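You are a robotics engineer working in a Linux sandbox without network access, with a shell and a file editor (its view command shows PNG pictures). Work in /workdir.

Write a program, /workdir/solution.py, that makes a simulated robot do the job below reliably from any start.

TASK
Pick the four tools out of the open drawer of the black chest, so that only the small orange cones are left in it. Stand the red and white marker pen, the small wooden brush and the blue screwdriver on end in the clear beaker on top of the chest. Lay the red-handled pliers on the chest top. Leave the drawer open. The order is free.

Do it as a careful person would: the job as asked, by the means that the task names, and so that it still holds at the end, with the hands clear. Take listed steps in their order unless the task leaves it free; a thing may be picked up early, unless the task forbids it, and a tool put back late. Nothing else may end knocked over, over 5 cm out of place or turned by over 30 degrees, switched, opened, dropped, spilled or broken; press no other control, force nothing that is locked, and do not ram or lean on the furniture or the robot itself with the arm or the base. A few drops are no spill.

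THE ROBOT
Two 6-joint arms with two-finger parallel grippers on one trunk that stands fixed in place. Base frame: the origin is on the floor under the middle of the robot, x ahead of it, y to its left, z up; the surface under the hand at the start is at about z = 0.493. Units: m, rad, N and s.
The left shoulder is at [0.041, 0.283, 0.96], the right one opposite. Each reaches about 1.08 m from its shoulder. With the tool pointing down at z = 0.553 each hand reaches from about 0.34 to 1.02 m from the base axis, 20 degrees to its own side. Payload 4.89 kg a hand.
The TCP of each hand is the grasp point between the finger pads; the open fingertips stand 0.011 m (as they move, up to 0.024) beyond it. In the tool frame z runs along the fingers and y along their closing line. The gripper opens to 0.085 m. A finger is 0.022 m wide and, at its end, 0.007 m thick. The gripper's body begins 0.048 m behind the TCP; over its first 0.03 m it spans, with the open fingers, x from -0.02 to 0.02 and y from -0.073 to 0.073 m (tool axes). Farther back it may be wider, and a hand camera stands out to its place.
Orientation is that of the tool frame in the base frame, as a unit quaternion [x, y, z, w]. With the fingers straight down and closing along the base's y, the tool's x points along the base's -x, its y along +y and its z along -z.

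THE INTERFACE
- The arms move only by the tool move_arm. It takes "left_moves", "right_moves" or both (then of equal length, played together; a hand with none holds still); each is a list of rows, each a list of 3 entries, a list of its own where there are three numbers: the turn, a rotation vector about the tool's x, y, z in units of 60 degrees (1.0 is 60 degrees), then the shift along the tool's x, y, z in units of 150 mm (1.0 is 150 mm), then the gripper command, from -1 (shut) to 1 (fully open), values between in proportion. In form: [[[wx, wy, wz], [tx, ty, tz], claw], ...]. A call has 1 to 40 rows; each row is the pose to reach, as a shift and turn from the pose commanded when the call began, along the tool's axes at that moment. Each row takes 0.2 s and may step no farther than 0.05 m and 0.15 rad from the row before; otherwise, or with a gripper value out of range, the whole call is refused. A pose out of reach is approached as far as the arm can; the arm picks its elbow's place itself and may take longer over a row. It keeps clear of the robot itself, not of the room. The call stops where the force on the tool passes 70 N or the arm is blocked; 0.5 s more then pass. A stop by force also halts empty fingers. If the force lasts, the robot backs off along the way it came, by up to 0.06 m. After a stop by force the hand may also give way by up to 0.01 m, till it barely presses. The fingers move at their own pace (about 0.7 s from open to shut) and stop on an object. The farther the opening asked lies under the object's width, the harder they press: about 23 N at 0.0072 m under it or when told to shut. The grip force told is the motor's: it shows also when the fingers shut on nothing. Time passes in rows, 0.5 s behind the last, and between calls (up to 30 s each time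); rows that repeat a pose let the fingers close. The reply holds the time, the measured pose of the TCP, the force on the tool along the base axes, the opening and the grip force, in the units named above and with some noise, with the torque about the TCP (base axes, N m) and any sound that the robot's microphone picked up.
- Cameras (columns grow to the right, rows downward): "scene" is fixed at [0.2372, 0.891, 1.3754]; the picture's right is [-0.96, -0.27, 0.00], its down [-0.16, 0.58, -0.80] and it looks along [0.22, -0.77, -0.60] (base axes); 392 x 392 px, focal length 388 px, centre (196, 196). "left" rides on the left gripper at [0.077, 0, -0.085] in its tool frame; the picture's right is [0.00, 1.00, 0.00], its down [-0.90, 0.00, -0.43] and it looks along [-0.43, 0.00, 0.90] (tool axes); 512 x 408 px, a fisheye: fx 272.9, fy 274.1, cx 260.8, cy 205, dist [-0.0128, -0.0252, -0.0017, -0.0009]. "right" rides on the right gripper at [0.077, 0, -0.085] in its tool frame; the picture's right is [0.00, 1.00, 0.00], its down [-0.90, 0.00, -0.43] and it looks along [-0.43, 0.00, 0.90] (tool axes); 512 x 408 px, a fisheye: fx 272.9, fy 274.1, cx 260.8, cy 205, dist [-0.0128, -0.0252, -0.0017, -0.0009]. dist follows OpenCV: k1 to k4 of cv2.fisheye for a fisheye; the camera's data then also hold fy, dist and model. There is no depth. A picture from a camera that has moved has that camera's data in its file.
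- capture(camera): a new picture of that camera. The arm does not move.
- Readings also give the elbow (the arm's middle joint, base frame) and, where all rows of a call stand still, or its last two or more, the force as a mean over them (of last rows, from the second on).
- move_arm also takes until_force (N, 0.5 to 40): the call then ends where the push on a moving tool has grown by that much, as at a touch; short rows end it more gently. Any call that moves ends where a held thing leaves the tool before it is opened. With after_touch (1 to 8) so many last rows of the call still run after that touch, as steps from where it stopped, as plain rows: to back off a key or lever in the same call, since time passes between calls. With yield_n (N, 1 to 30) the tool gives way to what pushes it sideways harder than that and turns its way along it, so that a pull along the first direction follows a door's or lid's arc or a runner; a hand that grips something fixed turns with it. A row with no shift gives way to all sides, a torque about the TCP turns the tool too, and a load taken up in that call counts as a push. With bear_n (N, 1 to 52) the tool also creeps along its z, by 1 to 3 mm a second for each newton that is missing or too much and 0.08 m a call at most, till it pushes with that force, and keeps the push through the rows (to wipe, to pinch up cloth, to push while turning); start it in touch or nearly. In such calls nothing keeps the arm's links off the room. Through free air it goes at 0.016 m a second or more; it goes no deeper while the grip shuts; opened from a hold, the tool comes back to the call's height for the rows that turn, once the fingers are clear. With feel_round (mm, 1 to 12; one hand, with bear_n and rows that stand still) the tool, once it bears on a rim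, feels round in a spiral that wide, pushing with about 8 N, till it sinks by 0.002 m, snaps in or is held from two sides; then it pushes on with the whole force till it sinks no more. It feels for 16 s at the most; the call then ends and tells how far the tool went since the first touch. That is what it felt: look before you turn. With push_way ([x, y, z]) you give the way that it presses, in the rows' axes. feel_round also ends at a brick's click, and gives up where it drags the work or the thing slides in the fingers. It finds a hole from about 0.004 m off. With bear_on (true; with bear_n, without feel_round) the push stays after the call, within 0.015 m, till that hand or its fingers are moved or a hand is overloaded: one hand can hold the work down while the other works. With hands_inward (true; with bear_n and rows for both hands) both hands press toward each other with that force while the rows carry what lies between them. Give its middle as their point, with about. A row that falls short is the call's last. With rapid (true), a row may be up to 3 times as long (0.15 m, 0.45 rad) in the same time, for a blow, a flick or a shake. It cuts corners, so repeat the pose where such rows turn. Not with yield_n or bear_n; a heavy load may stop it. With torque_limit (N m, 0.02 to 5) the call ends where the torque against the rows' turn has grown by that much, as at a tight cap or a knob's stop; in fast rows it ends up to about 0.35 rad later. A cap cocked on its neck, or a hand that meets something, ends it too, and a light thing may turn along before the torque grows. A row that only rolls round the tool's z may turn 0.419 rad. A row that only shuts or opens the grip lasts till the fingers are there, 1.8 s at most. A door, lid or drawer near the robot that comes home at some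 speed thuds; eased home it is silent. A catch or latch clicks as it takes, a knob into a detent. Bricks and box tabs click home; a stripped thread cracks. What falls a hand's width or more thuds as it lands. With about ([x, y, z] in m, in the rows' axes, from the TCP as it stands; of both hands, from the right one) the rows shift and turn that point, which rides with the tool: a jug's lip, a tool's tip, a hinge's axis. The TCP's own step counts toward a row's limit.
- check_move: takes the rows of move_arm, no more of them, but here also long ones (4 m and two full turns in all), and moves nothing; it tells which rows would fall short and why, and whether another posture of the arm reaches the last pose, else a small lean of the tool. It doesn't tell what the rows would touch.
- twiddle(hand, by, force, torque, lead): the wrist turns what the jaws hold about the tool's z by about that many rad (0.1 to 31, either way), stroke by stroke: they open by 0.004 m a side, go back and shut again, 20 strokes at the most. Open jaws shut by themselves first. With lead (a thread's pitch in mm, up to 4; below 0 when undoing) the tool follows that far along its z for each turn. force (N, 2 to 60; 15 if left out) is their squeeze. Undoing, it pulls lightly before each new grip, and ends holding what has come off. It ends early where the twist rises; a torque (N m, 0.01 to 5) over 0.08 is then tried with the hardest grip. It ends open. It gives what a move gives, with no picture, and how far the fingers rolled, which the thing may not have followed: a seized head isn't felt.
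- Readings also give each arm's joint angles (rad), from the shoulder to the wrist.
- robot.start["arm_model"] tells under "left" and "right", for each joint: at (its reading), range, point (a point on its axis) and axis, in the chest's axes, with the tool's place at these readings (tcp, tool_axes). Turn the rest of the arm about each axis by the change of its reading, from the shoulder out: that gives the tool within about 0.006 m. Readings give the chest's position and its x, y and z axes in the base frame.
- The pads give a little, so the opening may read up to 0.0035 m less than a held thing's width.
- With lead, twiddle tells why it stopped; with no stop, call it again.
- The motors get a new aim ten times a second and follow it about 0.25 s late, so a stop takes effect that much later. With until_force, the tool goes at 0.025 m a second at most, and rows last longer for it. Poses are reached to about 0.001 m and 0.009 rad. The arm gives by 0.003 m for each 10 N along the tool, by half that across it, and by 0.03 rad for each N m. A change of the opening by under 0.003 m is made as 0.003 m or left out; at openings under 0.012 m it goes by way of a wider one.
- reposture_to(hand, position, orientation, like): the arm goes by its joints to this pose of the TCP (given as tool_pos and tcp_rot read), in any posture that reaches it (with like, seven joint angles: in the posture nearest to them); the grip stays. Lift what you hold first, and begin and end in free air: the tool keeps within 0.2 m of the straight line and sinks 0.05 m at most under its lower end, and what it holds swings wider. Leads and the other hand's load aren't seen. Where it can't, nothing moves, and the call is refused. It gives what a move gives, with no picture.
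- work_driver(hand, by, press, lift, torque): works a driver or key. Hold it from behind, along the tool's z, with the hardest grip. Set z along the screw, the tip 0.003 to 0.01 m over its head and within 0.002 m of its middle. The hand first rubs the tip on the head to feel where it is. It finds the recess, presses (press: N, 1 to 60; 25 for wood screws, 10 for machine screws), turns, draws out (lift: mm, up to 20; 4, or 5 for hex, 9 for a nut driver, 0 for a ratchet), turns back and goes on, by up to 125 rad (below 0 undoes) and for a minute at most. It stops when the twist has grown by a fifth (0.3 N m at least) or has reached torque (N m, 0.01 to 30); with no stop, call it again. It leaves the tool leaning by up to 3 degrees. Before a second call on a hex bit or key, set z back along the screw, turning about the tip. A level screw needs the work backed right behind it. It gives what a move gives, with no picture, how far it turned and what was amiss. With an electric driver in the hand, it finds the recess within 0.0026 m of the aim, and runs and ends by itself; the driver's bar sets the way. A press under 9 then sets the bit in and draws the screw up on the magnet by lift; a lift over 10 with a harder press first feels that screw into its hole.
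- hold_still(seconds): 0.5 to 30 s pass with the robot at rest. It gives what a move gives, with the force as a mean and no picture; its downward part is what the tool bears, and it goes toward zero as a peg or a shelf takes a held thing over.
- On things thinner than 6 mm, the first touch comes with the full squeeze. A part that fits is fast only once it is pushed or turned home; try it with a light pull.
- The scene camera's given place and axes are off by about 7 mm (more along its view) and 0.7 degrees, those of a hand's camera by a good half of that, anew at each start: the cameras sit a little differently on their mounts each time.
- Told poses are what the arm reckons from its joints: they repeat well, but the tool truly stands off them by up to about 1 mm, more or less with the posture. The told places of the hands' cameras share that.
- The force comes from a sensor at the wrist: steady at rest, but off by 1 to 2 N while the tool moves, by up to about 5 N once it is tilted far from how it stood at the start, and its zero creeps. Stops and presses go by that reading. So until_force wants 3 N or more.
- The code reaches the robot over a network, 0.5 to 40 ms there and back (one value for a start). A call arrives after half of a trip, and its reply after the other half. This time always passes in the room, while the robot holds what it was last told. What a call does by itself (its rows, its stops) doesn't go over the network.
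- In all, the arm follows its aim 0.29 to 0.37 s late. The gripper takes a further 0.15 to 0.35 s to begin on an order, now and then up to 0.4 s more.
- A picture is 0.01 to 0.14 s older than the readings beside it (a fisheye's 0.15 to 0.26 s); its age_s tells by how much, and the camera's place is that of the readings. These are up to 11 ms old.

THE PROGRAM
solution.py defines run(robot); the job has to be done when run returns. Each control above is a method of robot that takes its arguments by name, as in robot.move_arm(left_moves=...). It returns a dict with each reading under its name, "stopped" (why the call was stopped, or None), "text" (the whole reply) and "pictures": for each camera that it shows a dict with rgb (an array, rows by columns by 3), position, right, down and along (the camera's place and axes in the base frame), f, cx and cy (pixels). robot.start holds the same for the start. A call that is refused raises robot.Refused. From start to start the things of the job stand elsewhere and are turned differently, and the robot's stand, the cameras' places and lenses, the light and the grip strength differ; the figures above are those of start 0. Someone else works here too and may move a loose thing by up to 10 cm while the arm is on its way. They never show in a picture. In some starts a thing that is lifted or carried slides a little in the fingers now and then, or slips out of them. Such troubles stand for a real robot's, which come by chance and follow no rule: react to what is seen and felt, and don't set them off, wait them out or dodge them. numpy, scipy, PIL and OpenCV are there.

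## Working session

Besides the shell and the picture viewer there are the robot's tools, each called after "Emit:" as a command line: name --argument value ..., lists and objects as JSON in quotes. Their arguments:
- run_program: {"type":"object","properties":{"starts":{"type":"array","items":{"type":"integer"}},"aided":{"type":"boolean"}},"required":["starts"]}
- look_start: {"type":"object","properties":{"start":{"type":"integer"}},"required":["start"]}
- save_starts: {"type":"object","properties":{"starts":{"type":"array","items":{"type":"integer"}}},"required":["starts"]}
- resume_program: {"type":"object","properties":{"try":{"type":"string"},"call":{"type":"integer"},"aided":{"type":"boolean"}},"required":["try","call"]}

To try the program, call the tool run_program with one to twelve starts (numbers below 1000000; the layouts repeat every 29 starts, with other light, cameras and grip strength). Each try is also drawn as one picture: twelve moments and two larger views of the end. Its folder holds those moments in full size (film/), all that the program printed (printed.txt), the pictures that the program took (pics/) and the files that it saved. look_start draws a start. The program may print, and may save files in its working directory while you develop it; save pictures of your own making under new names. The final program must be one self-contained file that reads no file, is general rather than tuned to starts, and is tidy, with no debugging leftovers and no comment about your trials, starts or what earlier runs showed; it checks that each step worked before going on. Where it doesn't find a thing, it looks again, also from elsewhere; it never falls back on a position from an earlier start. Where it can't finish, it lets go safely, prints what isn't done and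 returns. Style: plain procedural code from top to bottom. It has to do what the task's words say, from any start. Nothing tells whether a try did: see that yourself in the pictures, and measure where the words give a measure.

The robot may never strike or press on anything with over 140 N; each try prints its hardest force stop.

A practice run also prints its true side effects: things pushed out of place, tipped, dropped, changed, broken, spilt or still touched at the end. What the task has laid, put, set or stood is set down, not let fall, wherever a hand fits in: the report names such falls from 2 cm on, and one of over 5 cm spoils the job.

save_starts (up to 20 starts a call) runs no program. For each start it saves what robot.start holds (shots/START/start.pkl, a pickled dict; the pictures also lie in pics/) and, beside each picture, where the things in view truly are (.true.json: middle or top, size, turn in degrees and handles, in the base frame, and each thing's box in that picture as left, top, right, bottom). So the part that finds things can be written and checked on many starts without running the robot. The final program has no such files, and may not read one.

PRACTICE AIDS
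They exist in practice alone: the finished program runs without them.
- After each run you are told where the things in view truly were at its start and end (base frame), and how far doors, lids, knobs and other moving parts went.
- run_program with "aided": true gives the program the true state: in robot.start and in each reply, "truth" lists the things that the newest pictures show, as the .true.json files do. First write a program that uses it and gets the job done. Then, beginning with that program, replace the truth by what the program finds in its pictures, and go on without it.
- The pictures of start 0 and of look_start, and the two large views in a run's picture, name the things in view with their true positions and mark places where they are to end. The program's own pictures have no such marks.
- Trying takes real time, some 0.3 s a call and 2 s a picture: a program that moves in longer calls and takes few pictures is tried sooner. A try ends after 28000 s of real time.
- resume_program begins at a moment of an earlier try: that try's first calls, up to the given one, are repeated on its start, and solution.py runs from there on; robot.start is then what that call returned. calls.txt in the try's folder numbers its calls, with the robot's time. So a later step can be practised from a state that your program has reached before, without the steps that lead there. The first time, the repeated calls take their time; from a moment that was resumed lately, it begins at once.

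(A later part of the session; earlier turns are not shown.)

```bash
cd /workdir && ls && cat build.sh && wc -l parts/* && cat parts/1_head.py parts/2_arm.py
```

```text
__pycache__
build.sh
dump.py
lib.py
m1.py
m2.py
m3.py
m4.py
mounts.pkl
off.py
parts
pics
runs
shots
sol.py
solution.py
start0
t1.py
t2.py
t3.py
t4.py
t5.py
v
cd /workdir; cat parts/[0-8]*.py ${1:-parts/9_run.py} > solution.py; python3 -m py_compile solution.py
  124 parts/1_head.py
  302 parts/2_arm.py
   71 parts/3_see.py
  185 parts/3b_things.py
   12 parts/4_look.py
  159 parts/5_plan.py
   33 parts/x_collect.py
  886 total
"""Clear four tools out of an open drawer: three stand in a beaker, the pliers lie on the chest top.

The program finds the chest, calibrates the hand cameras on the cones, and then works on one tool at a
time: look, plan against a model of the hand and the furniture, act, and check by grip and by sight.
"""
import functools
import itertools
from types import SimpleNamespace as Record

import cv2
import numpy as np
from scipy import fft
from scipy.ndimage import map_coordinates
from scipy.optimize import least_squares, minimize
from scipy.spatial.transform import Rotation

UP = np.array([0.0, 0.0, 1.0])
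HANDS = ("right", "left")
CELL = 0.001

# The furniture, in m. Its frame has the origin under the middle of the chest top and x into the chest.
FLOOR, TOP = 0.493, 0.820
WALL_TOP, PANEL_TOP, OPENING_TOP = 0.602, 0.634, 0.638
CHEST_FRONT, DRAWER_SIDE, DRAWER_DEPTH, DRAWER_WALL = -0.215, 0.593, 0.352, 0.016
ROOM_BOXES = [
    ((-0.217, -0.650, 0.636), (0.220, 0.650, 0.800)),    # upper drawer
    ((-0.228, -0.650, 0.795), (0.220, 0.650, 0.805)),    # edge of the chest top
    ((-0.259, -0.095, 0.700), (-0.210, 0.095, 0.735)),   # upper drawer's handle
    ((-0.245, -1.200, 0.000), (0.260, -0.662, 1.115)),   # cabinet
    ((0.030, -0.268, 0.940), (0.130, 0.720, 1.560)),     # monitor
    ((-0.035, -0.025, 0.800), (0.200, 0.460, 0.832)),    # monitor's foot
    ((0.230, -2.000, 0.000), (0.400, 2.000, 2.500)),     # wall behind
    ((-2.000, 0.700, 0.000), (0.400, 0.900, 2.500)),     # wall to the left
]
BEAKER_RADIUS, BEAKER_BORE, BEAKER_RIM, BEAKER_BOTTOM = 0.0345, 0.032, 0.914, 0.824

# The things seen from above, as strips (u0, v0, width0, u1, v1, width1, colour), in mm, with u along the
# thing. Colours are relative to the white drawer floor.
RED, STEEL, WHITE = (0.88, 0.34, 0.34), (0.75, 0.88, 0.98), (1.22, 1.18, 1.10)
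BLUE, WOOD, BLACK, ORANGE = (0.22, 0.52, 0.92), (0.68, 0.54, 0.44), (0.28, 0.25, 0.23), (1.05, 0.42, 0.28)
PLIERS_HALF = [(-85, 20.5, 12, -45, 20, 13, RED), (-45, 20, 13, -10, 17.5, 13, RED),
               (-10, 17.5, 13, 17, 14, 14, RED), (17, 13, 9, 33, 7, 9, STEEL)]
SHAPES = {
    "cone": [(-14, 0, 28, 14, 0, 28, ORANGE), (-6, 0, 12, 6, 0, 12, (1.0, 0.58, 0.46))],
    "pliers": PLIERS_HALF + [(a, -b, c, d, -e, f, g) for a, b, c, d, e, f, g in PLIERS_HALF]
    + [(33, 0, 24, 66, 0, 24, STEEL), (66, 0, 24, 86, 0, 9, STEEL)],
    "marker": [(-69, 0, 16, -61, 0, 16, RED), (-61, 0, 16, 17, 0, 16, WHITE), (17, 0, 18.5, 68, 0, 18.5, RED)],
    "screwdriver": [(-69, 0, 12, -45, 0, 12.5, BLUE), (-45, 0, 12.5, -4, 0, 8.5, BLUE), (-4, 0, 8.5, 18, 0, 12, BLUE),
                    (18, 0, 12, 32, 0, 12, (0.25, 0.42, 0.68)), (32, 0, 12, 53, 0, 11, (0.38, 0.58, 0.92)),
                    (53, 0, 7, 60, 0, 5, (1.2, 1.1, 1.0)), (60, 0, 2, 69, 0, 2, (0.8, 0.75, 0.7))],
    "brush": [(-65, 0, 3.5, -20, 0, 8, WOOD), (-20, 0, 8, 24, 0, 7, WOOD), (24, 0, 10, 44, 0, 12, (0.65, 0.8, 0.9)),
              (44, 0, 12, 65, 0, 14, BLACK)],
}
COLOUR_AXES = np.float32([[0.33, 1.4, 0.0], [0.33, -1.4, 1.2], [0.33, 0.0, -1.2]])
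THICKNESS = {"cone": 0.005, "pliers": 0.017, "marker": 0.018, "screwdriver": 0.012, "brush": 0.008}
CONE_HEIGHT = 0.039
# Where to take each tool (u in m): anywhere that carries it, and near the end that stays up in the beaker.
CARRY_SPOTS = {"pliers": (0.005, -0.015), "marker": (0.0, -0.025, -0.05, 0.04, 0.055),
               "screwdriver": (0.02, -0.03, 0.04, -0.048), "brush": (0.005, -0.018, 0.034, -0.04)}
STAND_SPOTS = {"marker": (-0.052,), "screwdriver": (-0.048,), "brush": (0.038,)}
TOOLS = ("pliers", "screwdriver", "brush", "marker")

# The arms and hands.
UPPER_ARM, FOREARM, WRIST_OFFSET, WRIST_LINK, HAND_LENGTH = 0.425, 0.392, 0.134, 0.100, 0.242
FULL_OPENING, FINGER_HALF_WIDTH = 0.085, 0.011
FINGER_GAP, RELEASE = 0.0006, 0.010
CAMERA_PLACE = np.array([0.077, 0.0, -0.085])

world = Record()


class Trouble(Exception):
    """A step did not work out; the caller looks again and tries anew."""


# ---------------------------------------------------------------- geometry

def unit(v):
    return v / np.maximum(np.linalg.norm(v, axis=-1, keepdims=True), 1e-12)


def heading(yaw):
    return np.stack([np.cos(yaw), np.sin(yaw), np.zeros_like(yaw)], -1)


def turn(axis, angle):
    return Rotation.from_rotvec(np.asarray(axis, float) * angle).as_matrix()


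def orient(yaw, pitch=0.0):
    """Hand with its camera side toward yaw, the fingers swung from straight down toward that side by pitch."""
    side = heading(np.asarray(yaw, float))
    x, z = side * np.cos(pitch) + UP * np.sin(pitch), side * np.sin(pitch) - UP * np.cos(pitch)
    return np.stack([x, np.cross(z, x), z], -1)


def from_chest(points, chest=None):
    x, y, yaw, _ = world.chest if chest is None else chest
    return np.asarray(points, float) @ turn(UP, yaw).T + [x, y, 0.0]


def to_chest(points):
    x, y, yaw, _ = world.chest
    return (np.asarray(points, float) - [x, y, 0.0]) @ turn(UP, yaw)


def drawer_span():
    """The inner faces of the drawer's front and back wall, along the chest's x."""
    front = world.chest[3] + DRAWER_WALL
    return front, front + DRAWER_DEPTH


def project(picture, points):
    """Pixels of base-frame points; those outside the lens's field land far off the picture."""
    local = (np.asarray(points, float) - picture.position) @ picture.axes
    radius = np.maximum(np.hypot(local[..., 0], local[..., 1]), 1e-9)
    angle = np.arctan2(radius, local[..., 2])
    k1, k2, k3, k4 = picture.dist
    square = angle * angle
    bent = angle * (1 + square * (k1 + square * (k2 + square * (k3 + square * k4))))
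    scale = np.where(angle < 1.02, bent, 100.0) / radius
    return local[..., :2] * scale[..., None] * picture.focal + picture.centre


# ---------------------------------------------------------------- the arm's shape and its clearance

def finger_reach(opening):
    """How far the fingertips stand beyond the TCP; they swing on links."""
    return np.sqrt(0.0575 ** 2 - (opening / 2 - 0.0057) ** 2) - 0.033


@functools.lru_cache(maxsize=256)
def hand_spheres(opening):
    """The hand as spheres (x, y, z, radius) in the tool frame, and how many of the first are finger pads."""
    half, tip = opening / 2, finger_reach(opening)
    pads, rest = [], []
    for side in (-1, 1):
        pads += [(x, side * (half + 0.0035), tip - 0.0035, 0.0036) for x in (-0.008, -0.003, 0.003, 0.008)]
        pads += [(x, side * (half + 0.006), tip - back, 0.0064)
                 for x in (-0.005, 0.005) for back in (0.010, 0.020, 0.031)]
        joint = np.array([half + 0.022, tip - 0.046])
        crank = np.array([0.059, -0.062 - 0.27 * opening])
        for y, z in np.linspace(joint, crank, 5):
            rest += [(x, side * y, z, 0.009) for x in (-0.006, 0.006)]
        for y, z in np.linspace([half + 0.008, tip - 0.044], [0.013, -0.070], 3):
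            rest += [(x, side * y, z, 0.008) for x in (-0.012, 0.012)]
    rest += [(0.0, y, -0.068, 0.021) for y in (-0.02, 0.0, 0.02)]
    rest += [(0.027 * np.cos(a), 0.027 * np.sin(a), -0.100, 0.012) for a in np.arange(8) * np.pi / 4]
    rest += [(0.0, 0.0, -back, 0.040) for back in np.arange(0.125, 0.20, 0.018)]
    rest += [(0.0, 0.0, -back, 0.044) for back in (0.215, 0.24, 0.262)]
    rest += [(-0.044, y, -back, 0.014) for y in (-0.008, 0.008) for back in (0.086, 0.110)]
    rest += [(0.050, 0.0, -0.110, 0.013), (0.080, 0.0, -0.095, 0.024)]
    return np.array(pads + rest), len(pads)


def wrist_frame(hand, places, pointing):
    """For TCP places and finger directions: the wrist's middle, the arm plane's normal, the wrist link's way."""
    wrist = places - HAND_LENGTH * pointing
    out = wrist - world.base[hand]
    offset = WRIST_OFFSET if hand == "right" else -WRIST_OFFSET
    swing = np.arctan2(out[:, 1], out[:, 0]) - np.arcsin(offset / np.maximum(np.hypot(out[:, 0], out[:, 1]), 0.14))
    normal = np.stack([-np.sin(swing), np.cos(swing), 0 * swing], 1)
    return wrist, normal, unit(np.cross(pointing, normal)), offset


def twist_of(hand, places, frames):
    """The angle of the last joint."""
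    _, _, link, _ = wrist_frame(hand, places, frames[:, :, 2])
    return np.arctan2((link * frames[:, :, 1]).sum(1), -(link * frames[:, :, 0]).sum(1))


def frames_of(hand, places, pointing, twist):
    _, _, link, _ = wrist_frame(hand, places, pointing)
    x = -link * np.cos(twist)[:, None] - np.cross(pointing, link) * np.sin(twist)[:, None]
    return np.stack([x, np.cross(pointing, x), pointing], 2)


def posture(hand, places, frames):
    """Whether the arm reaches each pose with its elbow up, and its links as sphere middles and radii."""
    pointing, base = frames[:, :, 2], world.base[hand]
    wrist, normal, link, offset = wrist_frame(hand, places, pointing)
    ahead = np.cross(normal, UP)
    knee = wrist - WRIST_LINK * link
    forearm_end = knee - offset * normal
    out, rise = ((forearm_end - base) * ahead).sum(1), forearm_end[:, 2] - base[2]
    cosine = (out ** 2 + rise ** 2 - UPPER_ARM ** 2 - FOREARM ** 2) / (2 * UPPER_ARM * FOREARM)
    bend = np.arccos(np.clip(cosine, -1, 1))
    lift = np.arctan2(out, rise) - np.arctan2(FOREARM * np.sin(bend), UPPER_ARM + FOREARM * np.cos(bend))
    nod = lift + bend + np.arctan2(link[:, 2], (link * ahead).sum(1))
    elbow = base + UPPER_ARM * (np.sin(lift)[:, None] * ahead + np.cos(lift)[:, None] * UP)
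    reached = ((bend > 0.25) & (bend < 2.7) & (lift < 1.85) & (nod > -1.0) & (nod < 4.2) & (out > 0.15)
               & (np.abs((normal * pointing).sum(1)) < 0.92) & (np.abs(twist_of(hand, places, frames)) < 2.95))
    links = [(wrist, knee, 3, 0.045), (knee, forearm_end, 4, 0.050), (forearm_end, elbow, 9, 0.046),
             (elbow, elbow + offset * normal, 3, 0.065)]
    middles = np.concatenate([np.linspace(a, b, n, axis=1) for a, b, n, _ in links], 1)
    return reached, middles, np.concatenate([np.full(n, r) for _, _, n, r in links])


@functools.lru_cache(maxsize=None)
def outline(name):
    """A thing as a chain of discs (u, v, radius) in m."""
    discs = []
    for u0, v0, w0, u1, v1, w1, _ in SHAPES[name]:
        inset = min((w0 + w1) / 8, (u1 - u0) / 2)
        discs += list(np.linspace((u0 + inset, v0, w0 / 2), (u1 - inset, v1, w1 / 2), 2 + int((u1 - u0) / 12)))
    return np.array(discs) / 1000


def lay_out(thing, points):
    """Base-frame places of points (u, v) of a lying thing, at its middle height."""
    points = np.asarray(points, float)
    return thing.place + points[..., :1] * heading(thing.yaw) + points[..., 1:2] * heading(thing.yaw + np.pi / 2)


def posts(without=()):
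    """The loose things as upright cylinders (x, y, radius, top)."""
    rows = [(9.0, 9.0, 0.0, 0.0)]
    for cone in world.cones:
        rows += [(*cone.place[:2], 0.021, FLOOR + 0.005), (*cone.place[:2], 0.012, FLOOR + CONE_HEIGHT)]
    for name, thing in world.lying.items():
        if name not in without:
            discs = outline(name)
            top = thing.place[2] + THICKNESS[name] / 2
            rows += [(x, y, r, top) for (x, y, _), r in zip(lay_out(thing, discs), discs[:, 2])]
    if world.beaker is not None and "beaker" not in without:
        rows.append((*world.beaker[:2], 0.052, TOP + 0.145) if world.stood else (*world.beaker[:2], 0.04, BEAKER_RIM))
    return np.array(rows)


def furniture():
    """Boxes (low corner, high corner) in the chest's frame. The first two are the surfaces that things lie on."""
    front, back = drawer_span()
    side, wall = DRAWER_SIDE, DRAWER_WALL
    return np.array([
        ((front, -side, 0.0), (back, side, FLOOR)),
        ((-0.226, -0.65, 0.80), (0.22, 0.65, TOP)),
        ((front - wall - 0.019, -0.65, 0.0), (front - wall, 0.65, PANEL_TOP)),
        ((front - wall, -side, 0.0), (front, side, WALL_TOP)),
        ((back, -side, 0.0), (0.22, side, OPENING_TOP)),
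        ((front - wall, -side - wall, 0.0), (back, -side, WALL_TOP)),
        ((front - wall, side, 0.0), (back, side + wall, WALL_TOP)),
    ] + ROOM_BOXES)


def box_gaps(points, boxes):
    beyond = np.maximum(boxes[:, 0] - points[..., None, :], points[..., None, :] - boxes[:, 1])
    return np.linalg.norm(np.maximum(beyond, 0), axis=-1) + np.minimum(beyond.max(-1), 0)


def post_gaps(points, columns):
    aside = np.hypot(points[..., 0, None] - columns[:, 0], points[..., 1, None] - columns[:, 1]) - columns[:, 2]
    above = points[..., 2, None] - columns[:, 3]
    return np.hypot(np.maximum(aside, 0), np.maximum(above, 0)) + np.minimum(np.maximum(aside, above), 0)


def clearance(hand, places, frames, opening, without=(), load=None, touching=False):
    """The least gap between the arm (with its load's spheres) and all else, for each pose; -1 if out of reach.

    With touching, the finger pads and the load may meet the surface under them."""
    places, frames = np.reshape(places, (-1, 3)), np.reshape(frames, (-1, 3, 3))
    spheres, low = hand_spheres(opening)
    if load is not None:
        spheres, low = np.vstack([load, spheres]), low + len(load)
    boxes, columns = furniture().astype(np.float32), posts(without).astype(np.float32)
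    other = HANDS[hand == "right"]
    other_place, other_frame = pose_of(other)
    _, other_links, _ = posture(other, other_place[None], other_frame[None])
    other_arm = np.vstack([other_links[0], other_place - np.outer([0.0, 0.08, 0.16], other_frame[:, 2])])
    reached, links, link_radii = posture(hand, places, frames)
    result = np.full(len(places), -1.0)
    radii = np.concatenate([spheres[:, 3], link_radii])
    for chunk in np.array_split(np.flatnonzero(reached), 1 + reached.sum() // 200):
        parts = places[chunk, None] + spheres[:, :3] @ frames[chunk].transpose(0, 2, 1)
        points = np.concatenate([parts, links[chunk]], 1)
        gaps = box_gaps(to_chest(points).astype(np.float32), boxes)
        if touching:
            gaps[:, :low, :2] = 1.0
        gaps = np.minimum(gaps.min(2), post_gaps(points.astype(np.float32), columns).min(2))
        outer = np.concatenate([parts[:, -1:], places[chunk, None], links[chunk]], 1)
        to_other = np.linalg.norm(outer[:, :, None] - other_arm, axis=-1).min((1, 2)) - 0.16
        to_self = np.linalg.norm(outer[:, :2, None] - links[chunk, None, 6:16], axis=-1).min((1, 2)) - 0.09
        result[chunk] = np.minimum((gaps - radii).min(1), np.minimum(to_other, to_self))
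    return result


# ---------------------------------------------------------------- moving

def pose_of(hand):
    return np.array(world.reading[hand + "_tool_pos"]), Rotation.from_quat(world.reading[hand + "_tcp_rot"]).as_matrix()


def opening_of(hand):
    return world.reading[hand + "_gripper_width"]


def follow(hand, places, frames, **options):
    """Send the poses as rows. Returns why the robot stopped early, or None."""
    claw = float(np.clip(2 * world.asked[hand] / FULL_OPENING - 1, -1, 1))
    first = 0
    while first < len(places):
        here, frame = pose_of(hand)
        rows = []
        for place, goal in zip(places[first:first + 40], frames[first:first + 40]):
            swing = Rotation.from_matrix(frame.T @ goal).as_rotvec()
            if rows and np.linalg.norm(swing) > 2.8:
                break
            rows.append([(swing / (np.pi / 3)).tolist(), ((place - here) @ frame / 0.15).tolist(), claw])
        first += len(rows)
        world.reading = world.robot.move_arm(**{hand + "_moves": rows}, **options)
        if world.reading["stopped"]:
            return world.reading["stopped"]
        if np.linalg.norm(pose_of(hand)[0] - places[first - 1]) > 0.008:
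            return "fell short"
    return None


def stretch(hand, start, end, step, turn_step):
    """Poses along a straight line, with the last joint turning evenly; start and end are (place, pointing, twist)."""
    angle = np.arccos(np.clip(start[1] @ end[1], -1, 1)) + abs(end[2] - start[2])
    count = int(np.ceil(max(np.linalg.norm(end[0] - start[0]) / step, angle / turn_step, 1e-6)))
    share = np.arange(1, count + 1) / count
    places = start[0] + np.outer(share, end[0] - start[0])
    pointing = unit(start[1] + np.outer(share, end[1] - start[1]))
    return places, frames_of(hand, places, pointing, start[2] + share * (end[2] - start[2]))


def route(hand, stations, step, turn_step):
    legs = [stretch(hand, a, b, step, turn_step) for a, b in zip(stations, stations[1:])]
    return np.vstack([leg[0] for leg in legs]), np.vstack([leg[1] for leg in legs])


def station(hand, place, frame):
    return np.asarray(place, float), frame[:, 2], twist_of(hand, np.reshape(place, (1, 3)), frame[None])[0]


def slide(hand, place, frame=None, step=0.01, **options):
    """A short straight move in rows of the given length."""
    here, own = pose_of(hand)
    swing = Rotation.from_matrix(own.T @ (own if frame is None else frame)).as_rotvec()
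    count = int(np.ceil(max(np.linalg.norm(place - here) / step, np.linalg.norm(swing) / min(8 * step, 0.1), 1e-6)))
    share = np.arange(1, count + 1) / count
    frames = own @ Rotation.from_rotvec(np.outer(share, swing)).as_matrix()
    return follow(hand, here + np.outer(share, place - here), frames, **options)


def set_opening(hand, opening):
    world.asked[hand] = opening
    place, frame = pose_of(hand)
    return follow(hand, [place] * 4, [frame] * 4)


def ways_between(start, end):
    """Lists of stations from start to end: straight, or by way of higher places and the lane over the drawer."""
    def raised(stop, height, in_lane, upright):
        local = to_chest(stop[0])
        place = from_chest([drawer_span()[0] + 0.14 if in_lane else local[0], local[1], max(height, local[2])])
        return place, -UP if upright else stop[1], stop[2]

    yield [start, end]
    for height in (0.56, 0.60, 0.68, 0.76, 0.88, 1.0, 1.08, 1.2):
        for lanes in itertools.product((False, True), repeat=2):
            for upright in (False, True):
                yield [start, raised(start, height, lanes[0], upright), raised(end, height, lanes[1], upright), end]
            leave, arrive = raised(start, height, lanes[0], False), raised(end, height, lanes[1], False)
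            yield [start, leave, (leave[0], end[1], end[2]), arrive, end]
            yield [start, leave, (arrive[0], start[1], start[2]), arrive, end]
            corner = from_chest([to_chest(arrive[0])[0], to_chest(leave[0])[1], arrive[0][2]])
            yield [start, leave, (corner, end[1], end[2]), arrive, end]


def fall_risk(places):
    """How much of a way would let a slipping load land on the cones or beside the furniture."""
    local = to_chest(places)
    outside = (local[:, 0] < drawer_span()[0] + 0.03) | (np.abs(local[:, 1]) > DRAWER_SIDE)
    near = np.zeros(len(places), bool)
    for cone in world.cones:
        near |= np.linalg.norm(places[:, :2] - cone.place[:2], axis=1) < 0.06 + 0.15 * (places[:, 2] - FLOOR)
    return 0.1 * (outside | near).sum()


def plan_travel(hand, place, frame, opening, load):
    """The shortest way that keeps well clear, or None."""
    here, own = pose_of(hand)
    start, end = station(hand, here, own), station(hand, place, frame)
    ends = clearance(hand, [here, place], [own, frame], opening, load=load)
    if ends[1] < 0:
        return None
    ways = []
    for stations in ways_between(start, end):
        places, frames = route(hand, stations, 0.025, 0.15)
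        cost = 0.025 * len(places)
        if load is not None:
            cost += fall_risk(places + frames @ load[:, :3].mean(0))
        ways.append((cost, stations, places, frames))
    ways.sort(key=lambda way: way[0])
    for margin in (0.025, 0.010):
        for _, stations, places, frames in ways:
            needed = np.minimum.reduce([np.full(len(places), margin),
                                        ends[0] - 0.002 + 0.1 * np.linalg.norm(places - here, axis=1),
                                        ends[1] - 0.002 + 0.1 * np.linalg.norm(places - place, axis=1)])
            if (clearance(hand, places[::4], frames[::4], opening, load=load) >= needed[::4]).all() \
                    and (clearance(hand, places, frames, opening, load=load) >= needed).all():
                return stations
    return None


def travel(hand, place, frame):
    """Go to a pose through free air."""
    held = world.held.get(hand)
    load = held.spheres if held else None
    stations = plan_travel(hand, place, frame, max(opening_of(hand), world.asked[hand]), load)
    if stations is None:
        raise Trouble(f"no free way for the {hand} hand")
    stopped = follow(hand, *route(hand, stations, 0.02 if held else 0.03, 0.07 if held else 0.09))
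    if stopped:
        raise Trouble(f"the {hand} hand stopped on its way: {stopped}")


def park(hand):
    """Put a hand aside, high up, where the other arm does not meet it."""
    base = world.base[hand]
    place = np.array([base[0] + 0.40, base[1] * 1.15, base[2] + 0.2])
    if np.linalg.norm(pose_of(hand)[0] - place) > 0.02:
        travel(hand, place, orient(np.pi))
```

```bash
cd /workdir && cat parts/3_see.py parts/3b_things.py parts/4_look.py
```

```text
# ---------------------------------------------------------------- seeing

def as_picture(hand, data, opening):
    picture = Record(hand=hand, rgb=data["rgb"], opening=opening, dist=data["dist"],
                     told_position=np.array(data["position"]),
                     told_axes=np.stack([data["right"], data["down"], data["along"]], 1),
                     focal=np.array([data["f"], data["fy"]]), centre=np.array([data["cx"], data["cy"]]))
    return remount(picture, world.mount[hand])


def remount(picture, mount):
    """Apply the camera's mounting error (a shift and a turn in its own axes) to its told pose."""
    picture.position = picture.told_position + picture.told_axes @ mount[:3]
    picture.axes = picture.told_axes @ turn(mount[3:], 1.0)
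    return picture


def snap(hand):
    """A picture from a hand at rest; pictures lag behind the readings."""
    world.reading = world.robot.hold_still(seconds=0.5)
    return as_picture(hand, world.robot.capture(camera=hand)["pictures"][hand], opening_of(hand))


def in_view(picture, pixels):
    """Which pixels lie in the picture and are not hidden by the hand's own fingers."""
    column, row = pixels[..., 0], pixels[..., 1]
    height, width = picture.rgb.shape[:2]
    between = (np.abs(column - picture.centre[0]) < 950 * picture.opening - 14) & (row < picture.centre[1] + 60)
    return (column > 2) & (column < width - 3) & (row > 2) & ((row < picture.centre[1] + 18) | between)


def sample(image, pixels):
    return map_coordinates(image, [pixels[..., 1], pixels[..., 0]], order=1, mode="nearest")


def chest_contrast(chest, pictures, gap):
    """How well the borders of the white drawer lie on edges in the pictures: front, back and sides."""
    along, across = np.linspace(-0.58, 0.58, 40), np.linspace(chest[3] + 0.02, CHEST_FRONT - 0.06, 12)
    total = np.zeros(3)
    for picture in pictures:
        before_panel = picture.position[0] < chest[0] + chest[3]
        edges = [(0, [(chest[3], y, PANEL_TOP if before_panel else WALL_TOP) for y in along], (gap, 0, 0)),
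                 (1, [(CHEST_FRONT, y, OPENING_TOP) for y in along], (-gap, 0, 0))]
        edges += [(2, [(x, side * (DRAWER_SIDE + DRAWER_WALL), WALL_TOP) for x in across], (0, -side * gap, 0))
                  for side in (-1, 1)]
        for kind, points, inward in edges:
            pixels = project(picture, from_chest([np.add(points, inward), np.subtract(points, inward)], chest))
            inside, outside = sample(picture.whiteness, pixels)
            seen = in_view(picture, pixels).all(0)
            total[kind] += (np.tanh(inside - outside) * seen).mean()
    return total


def find_chest(pictures, guess=None):
    """The chest's x, y and yaw, and where the drawer's front panel is along the chest's x."""
    for picture in pictures:
        picture.whiteness = np.log(cv2.GaussianBlur(picture.rgb.astype(np.float32), (0, 0), 0.8).min(2) + 12)
    if guess is None:
        pulled_out = CHEST_FRONT - 0.322
        grid = [(x, y, 0.0, pulled_out) for x in np.arange(0.7, 1.3, 0.01) for y in (0.0, 0.3)]
        guess = max(grid, key=lambda chest: chest_contrast(chest, pictures, 0.012)[:2].prod()
                    * (chest_contrast(chest, pictures, 0.012)[0] > 0))
        grid = [(guess[0], y, 0.0, pulled_out) for y in np.arange(-0.3, 0.7, 0.006)]
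        guess = max(grid, key=lambda chest: chest_contrast(chest, pictures, 0.012).sum())
    for gap in (0.010, 0.004):
        simplex = np.vstack([guess, guess + np.eye(4) * gap])
        guess = minimize(lambda chest: -chest_contrast(chest, pictures, gap).sum(), guess, method="Nelder-Mead",
                         options=dict(initial_simplex=simplex, xatol=2e-4, fatol=1e-3)).x
    return guess, chest_contrast(guess, pictures, 0.010)


def plan_view(picture, height, low, high):
    """The picture laid flat on a level plane at 1 mm a cell, rows along the chest's x; and which cells it sees."""
    local = np.stack(np.meshgrid(np.arange(low[0], high[0], CELL), np.arange(low[1], high[1], CELL), height,
                                 indexing="ij"), -1)[:, :, 0]
    pixels = project(picture, from_chest(local)).astype(np.float32)
    image = cv2.remap(picture.rgb, pixels[..., 0], pixels[..., 1], cv2.INTER_LINEAR, borderMode=cv2.BORDER_REPLICATE)
    eye = to_chest(picture.position)
    rays = local[::4, ::4] - eye + 1e-9
    hidden = np.zeros(rays.shape[:2], bool)
    for corner, far_corner in furniture()[2:]:
        a, b = (corner - eye) / rays, (far_corner - eye) / rays
        enters, leaves = np.minimum(a, b).max(-1), np.maximum(a, b).min(-1)
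        hidden |= (enters < leaves) & (leaves > 0) & (enters < 1 - 0.03 / (eye[2] - height))
    hidden = hidden.repeat(4, 0).repeat(4, 1)[:len(image), :image.shape[1]]
    return image, in_view(picture, pixels) & ~hidden


def contrast_view(picture, surface):
    """A plan view of a surface: three layers of its difference from the bare surface, and one of what is seen."""
    front, back = drawer_span()
    eye, height = to_chest(picture.position), surface + 0.005
    sight = 1.4 * (eye[2] - surface)
    low = np.array([front - 0.03, max(-DRAWER_SIDE - 0.03, eye[1] - sight)])
    high = np.array([back + 0.03, min(DRAWER_SIDE + 0.03, eye[1] + sight)])
    image, seen = plan_view(picture, height, low, high)
    bare = cv2.medianBlur(image, 75).astype(np.float32)
    contrast = np.clip((image - bare) / (bare + 4), -1, 0.4) @ COLOUR_AXES
    layers = np.dstack([contrast, np.ones_like(seen)]) * seen[..., None]
    return Record(layers=layers.astype(np.float32), low=low, eye=eye, height=height, surface=surface)


@functools.lru_cache(maxsize=None)
def pattern_of(name, yaw, step):
    """A thing's contrast and its shadow's on a grid of step mm, and the weight of each cell.

    The marker's cap counts for less, so that its pale barrel decides which way it lies."""
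    half = (24 if name == "cone" else 93) // step
    x, y = np.mgrid[-half:half + 1, -half:half + 1] * step
    u, v = x * np.cos(yaw) + y * np.sin(yaw), y * np.cos(yaw) - x * np.sin(yaw)
    distances = []
    for u0, v0, w0, u1, v1, w1, _ in SHAPES[name]:
        share = np.clip((u - u0) / (u1 - u0), 0, 1)
        aside = np.abs(v - v0 - share * (v1 - v0)) - (w0 + share * (w1 - w0)) / 2
        distances.append(np.maximum(aside, np.maximum(u0 - u, u - u1)))
    outside = np.maximum(np.min(distances, 0), 0)
    contrast = np.dstack([-9 * THICKNESS[name] * np.exp(-outside / 6) * (outside < 6)] * 3)
    for strip, distance in zip(SHAPES[name], distances):
        contrast += np.clip(0.5 - distance / 2, 0, 1)[..., None] * (np.array(strip[6]) - 1 - contrast)
    weight = (outside < 6) * (np.interp(u, (-58, -54, 12, 16), (1.5, 1, 1, 0.25)) if name == "marker" else 1)
    return (contrast @ COLOUR_AXES).astype(np.float32), weight.astype(np.float32), u, v


def rough_matches(name, view, count):
    """The best few (row, column, yaw) at which a thing's pattern fits a contrast view."""
    step = 3
    layers = cv2.GaussianBlur(view.layers, (0, 0), 1.0)[::step, ::step]
    rows, columns = layers.shape[:2]
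    half = len(pattern_of(name, 0.0, step)[0]) // 2
    size = [fft.next_fast_len(n + 2 * half, True) for n in (rows, columns)]
    spectra = fft.rfft2([*layers.transpose(2, 0, 1), (layers[..., :3] ** 2).sum(2)], size)
    yaws = np.radians(np.arange(0, 90, 22.5) if name == "cone" else np.arange(0, 360, 6))
    scores = []
    for yaw in yaws:
        pattern, weight, _, _ = pattern_of(name, yaw, step)
        own = (pattern ** 2).sum(2) * weight
        kernels = np.float32([*pattern.transpose(2, 0, 1) * weight, 0.6 * own, weight])[:, ::-1, ::-1]
        products = spectra * fft.rfft2(kernels, size)
        sums = fft.irfft2([products[:3].sum(0), products[3:].sum(0)], size)[:, half:half + rows, half:half + columns]
        scores.append(2 * sums[0] / (sums[1] + 0.4 * own.sum()))
    best, which = np.max(scores, 0), np.argmax(scores, 0)
    matches = []
    while len(matches) < count and best.max() > 0.35:
        row, column = np.unravel_index(best.argmax(), best.shape)
        matches.append((row * step, column * step, yaws[which[row, column]]))
        cv2.circle(best, (int(column), int(row)), 30 // step, 0, -1)
    return matches


def fine_match(name, view, guess):
    """Fit a thing's pattern closely, either way round; the score is 1 for a perfect likeness."""
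    pattern, weight, u, v = pattern_of(name, 0.0, 1)
    u, v, pattern, weight = u[weight > 0][None], v[weight > 0][None], pattern[weight > 0], weight[weight > 0]
    own = (pattern ** 2).sum(1) * weight

    def likeness(pose):
        row, column, yaw = pose[0], pose[1], pose[2] / 50
        there = cv2.remap(view.layers, np.float32(column + u * np.sin(yaw) + v * np.cos(yaw)),
                          np.float32(row + u * np.cos(yaw) - v * np.sin(yaw)), cv2.INTER_LINEAR)[0]
        contrast, seen = there[:, :3], there[:, 3]
        score = 2 * weight @ (contrast * pattern).sum(1) / (weight @ (contrast ** 2).sum(1) + own @ seen + 1e-3)
        return score * (0.7 + 0.3 * seen.mean()), seen.mean()

    row, column, yaw = guess
    firsts = [(row, column, yaw * 50)]
    if name in ("screwdriver", "marker"):
        coloured_middle = -8 if name == "screwdriver" else 42
        firsts.append((row + 2 * coloured_middle * np.cos(yaw), column + 2 * coloured_middle * np.sin(yaw),
                       (yaw + np.pi) * 50))
    fits = [minimize(lambda pose: -likeness(pose)[0], first, method="Nelder-Mead",
                     options=dict(initial_simplex=np.vstack([first, first + 2 * np.eye(3)]), xatol=0.05))
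            for first in firsts]
    pose = min(fits, key=lambda fit: fit.fun).x
    ray = np.array([*(view.low + pose[:2] * CELL), view.height]) - view.eye
    place = from_chest(view.eye + ray * (view.surface + THICKNESS[name] / 2 - view.eye[2]) / ray[2])
    score, share = likeness(pose)
    return Record(name=name, place=place, yaw=pose[2] / 50 + world.chest[2], surface=view.surface, score=score,
                  seen=share, steepness=-unit(ray)[2], margin=abs(fits[0].fun-fits[-1].fun))


def overlap(one, other):
    discs, others = outline(one.name), outline(other.name)
    apart = np.linalg.norm(lay_out(one, discs)[:, None, :2] - lay_out(other, others)[None, :, :2], axis=2)
    return (apart < discs[:, 2, None] + others[:, 2] - 0.005).sum() > 2


def spot(picture, surface=FLOOR):
    """The tools and cones that a picture shows lying on a surface."""
    view = contrast_view(picture, surface)
    candidates = [fine_match(name, view, guess) for name in SHAPES if name not in world.stood
                  for guess in rough_matches(name, view, 8 if name == "cone" else 3)]
    things = []
    for thing in sorted(candidates, key=lambda thing: 0.15 * (thing.name == "cone") - thing.score):
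        taken = any(overlap(thing, other) or thing.name == other.name != "cone" for other in things)
        on_cone = thing.name != "cone" and any(overlap(thing, cone) for cone in world.cones)
        if thing.score > (0.8 if thing.name == "cone" else 0.68) and thing.seen > 0.7 and not (taken or on_cone):
            things.append(thing)
    return things


def fit_mount(pictures, cones):
    """The camera's mounting error, and the cones' places, that make all its pictures of the cones agree."""
    sightings = []
    for picture in pictures:
        view = contrast_view(picture, FLOOR)
        for index, cone in enumerate(cones):
            seen = fine_match("cone", view, (*(to_chest(cone.place)[:2] - view.low) / CELL, cone.yaw - world.chest[2]))
            if seen.steepness > 0.85 and seen.score > 0.7 and seen.seen > 0.99:
                sightings.append((picture, index, project(picture, seen.place)))
    if len(sightings) < 10:
        return None
    first = np.concatenate([world.mount[pictures[0].hand]] + [cone.place[:2] for cone in cones])

    def misfit(values):
        for picture in pictures:
            remount(picture, values[:6])
        errors = [project(picture, [*values[6 + 2 * i:8 + 2 * i], cones[i].place[2]]) - pixel
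                  for picture, i, pixel in sightings]
        return np.concatenate(errors + [values[:6] / np.repeat([0.006, 0.01], 3), (values - first)[6:] / 0.05])

    fit = least_squares(misfit, first, loss="soft_l1", f_scale=0.5, x_scale=0.003)
    error = np.median(np.abs(misfit(fit.x)[:2 * len(sightings)]))
    return Record(mount=fit.x[:6], places=fit.x[6:].reshape(-1, 2), error=error, count=len(sightings))


def rim_scores(picture, low, high):
    """For each place on the chest top, how much a thin ring at the height of the beaker's rim stands out."""
    border = int(BEAKER_RADIUS / CELL) + 2
    image, seen = plan_view(picture, BEAKER_RIM, low - border * CELL, high + border * CELL)
    width = max(0.0011, 1.1 * np.linalg.norm(from_chest([*(low + high) / 2, BEAKER_RIM]) - picture.position)
                / picture.focal[0]) / CELL
    image = cv2.GaussianBlur(np.log(image.astype(np.float32) + 20), (0, 0), width)
    xx, xy, yy = [cv2.Sobel(image, -1, dx, dy) * seen[..., None] * width ** 2 for dx, dy in ((0, 2), (1, 1), (2, 0))]
    rows, columns = image.shape[0] - 2 * border, image.shape[1] - 2 * border
    total = np.zeros((rows, columns), np.float32)
    angles = np.linspace(0, np.pi, 32, endpoint=False)
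    for angle in angles:
        c, s = float(np.cos(angle)), float(np.sin(angle))
        across, along = c * c * xx + 2 * c * s * xy + s * s * yy, s * s * xx - 2 * c * s * xy + c * c * yy
        ridge = np.tanh((np.abs(across) - 1.5 * np.abs(along)).mean(2) / 0.15)
        for side in (-BEAKER_RADIUS / CELL, BEAKER_RADIUS / CELL):
            shift = np.float32([[1, 0, -border - side * s], [0, 1, -border - side * c]])
            total += cv2.warpAffine(ridge, shift, (columns, rows))
    return total / (2 * len(angles))


def find_rim(pictures, low, high):
    """The beaker's middle within bounds in the chest's frame, its score, and the best score elsewhere."""
    scores = np.mean([rim_scores(picture, np.array(low), np.array(high)) for picture in pictures], 0)
    scores = cv2.GaussianBlur(scores, (0, 0), 0.7)
    row, column = np.unravel_index(scores.argmax(), scores.shape)
    best = scores[row, column]
    cv2.circle(scores, (int(column), int(row)), 12, 0, -1)
    return from_chest([low[0] + row * CELL, low[1] + column * CELL, BEAKER_RIM]), best, scores.max()


def viewpoint(hand, target, yaws, pitches, distances):
    """The free pose that has the target in the clear part of the hand's picture; early options are preferred."""
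    frames = np.array([orient(yaw, np.radians(pitch)) for pitch in pitches for yaw in yaws for _ in distances])
    ranges = np.resize(distances, len(frames))
    places = target - frames @ CAMERA_PLACE - ranges[:, None] * (frames @ [-0.11, 0.0, 0.99])
    gaps = clearance(hand, places, frames, FULL_OPENING)
    if gaps.max() < 0.02:
        return None
    first = np.argmax(gaps >= 0.02)
    return places[first], frames[first]
```

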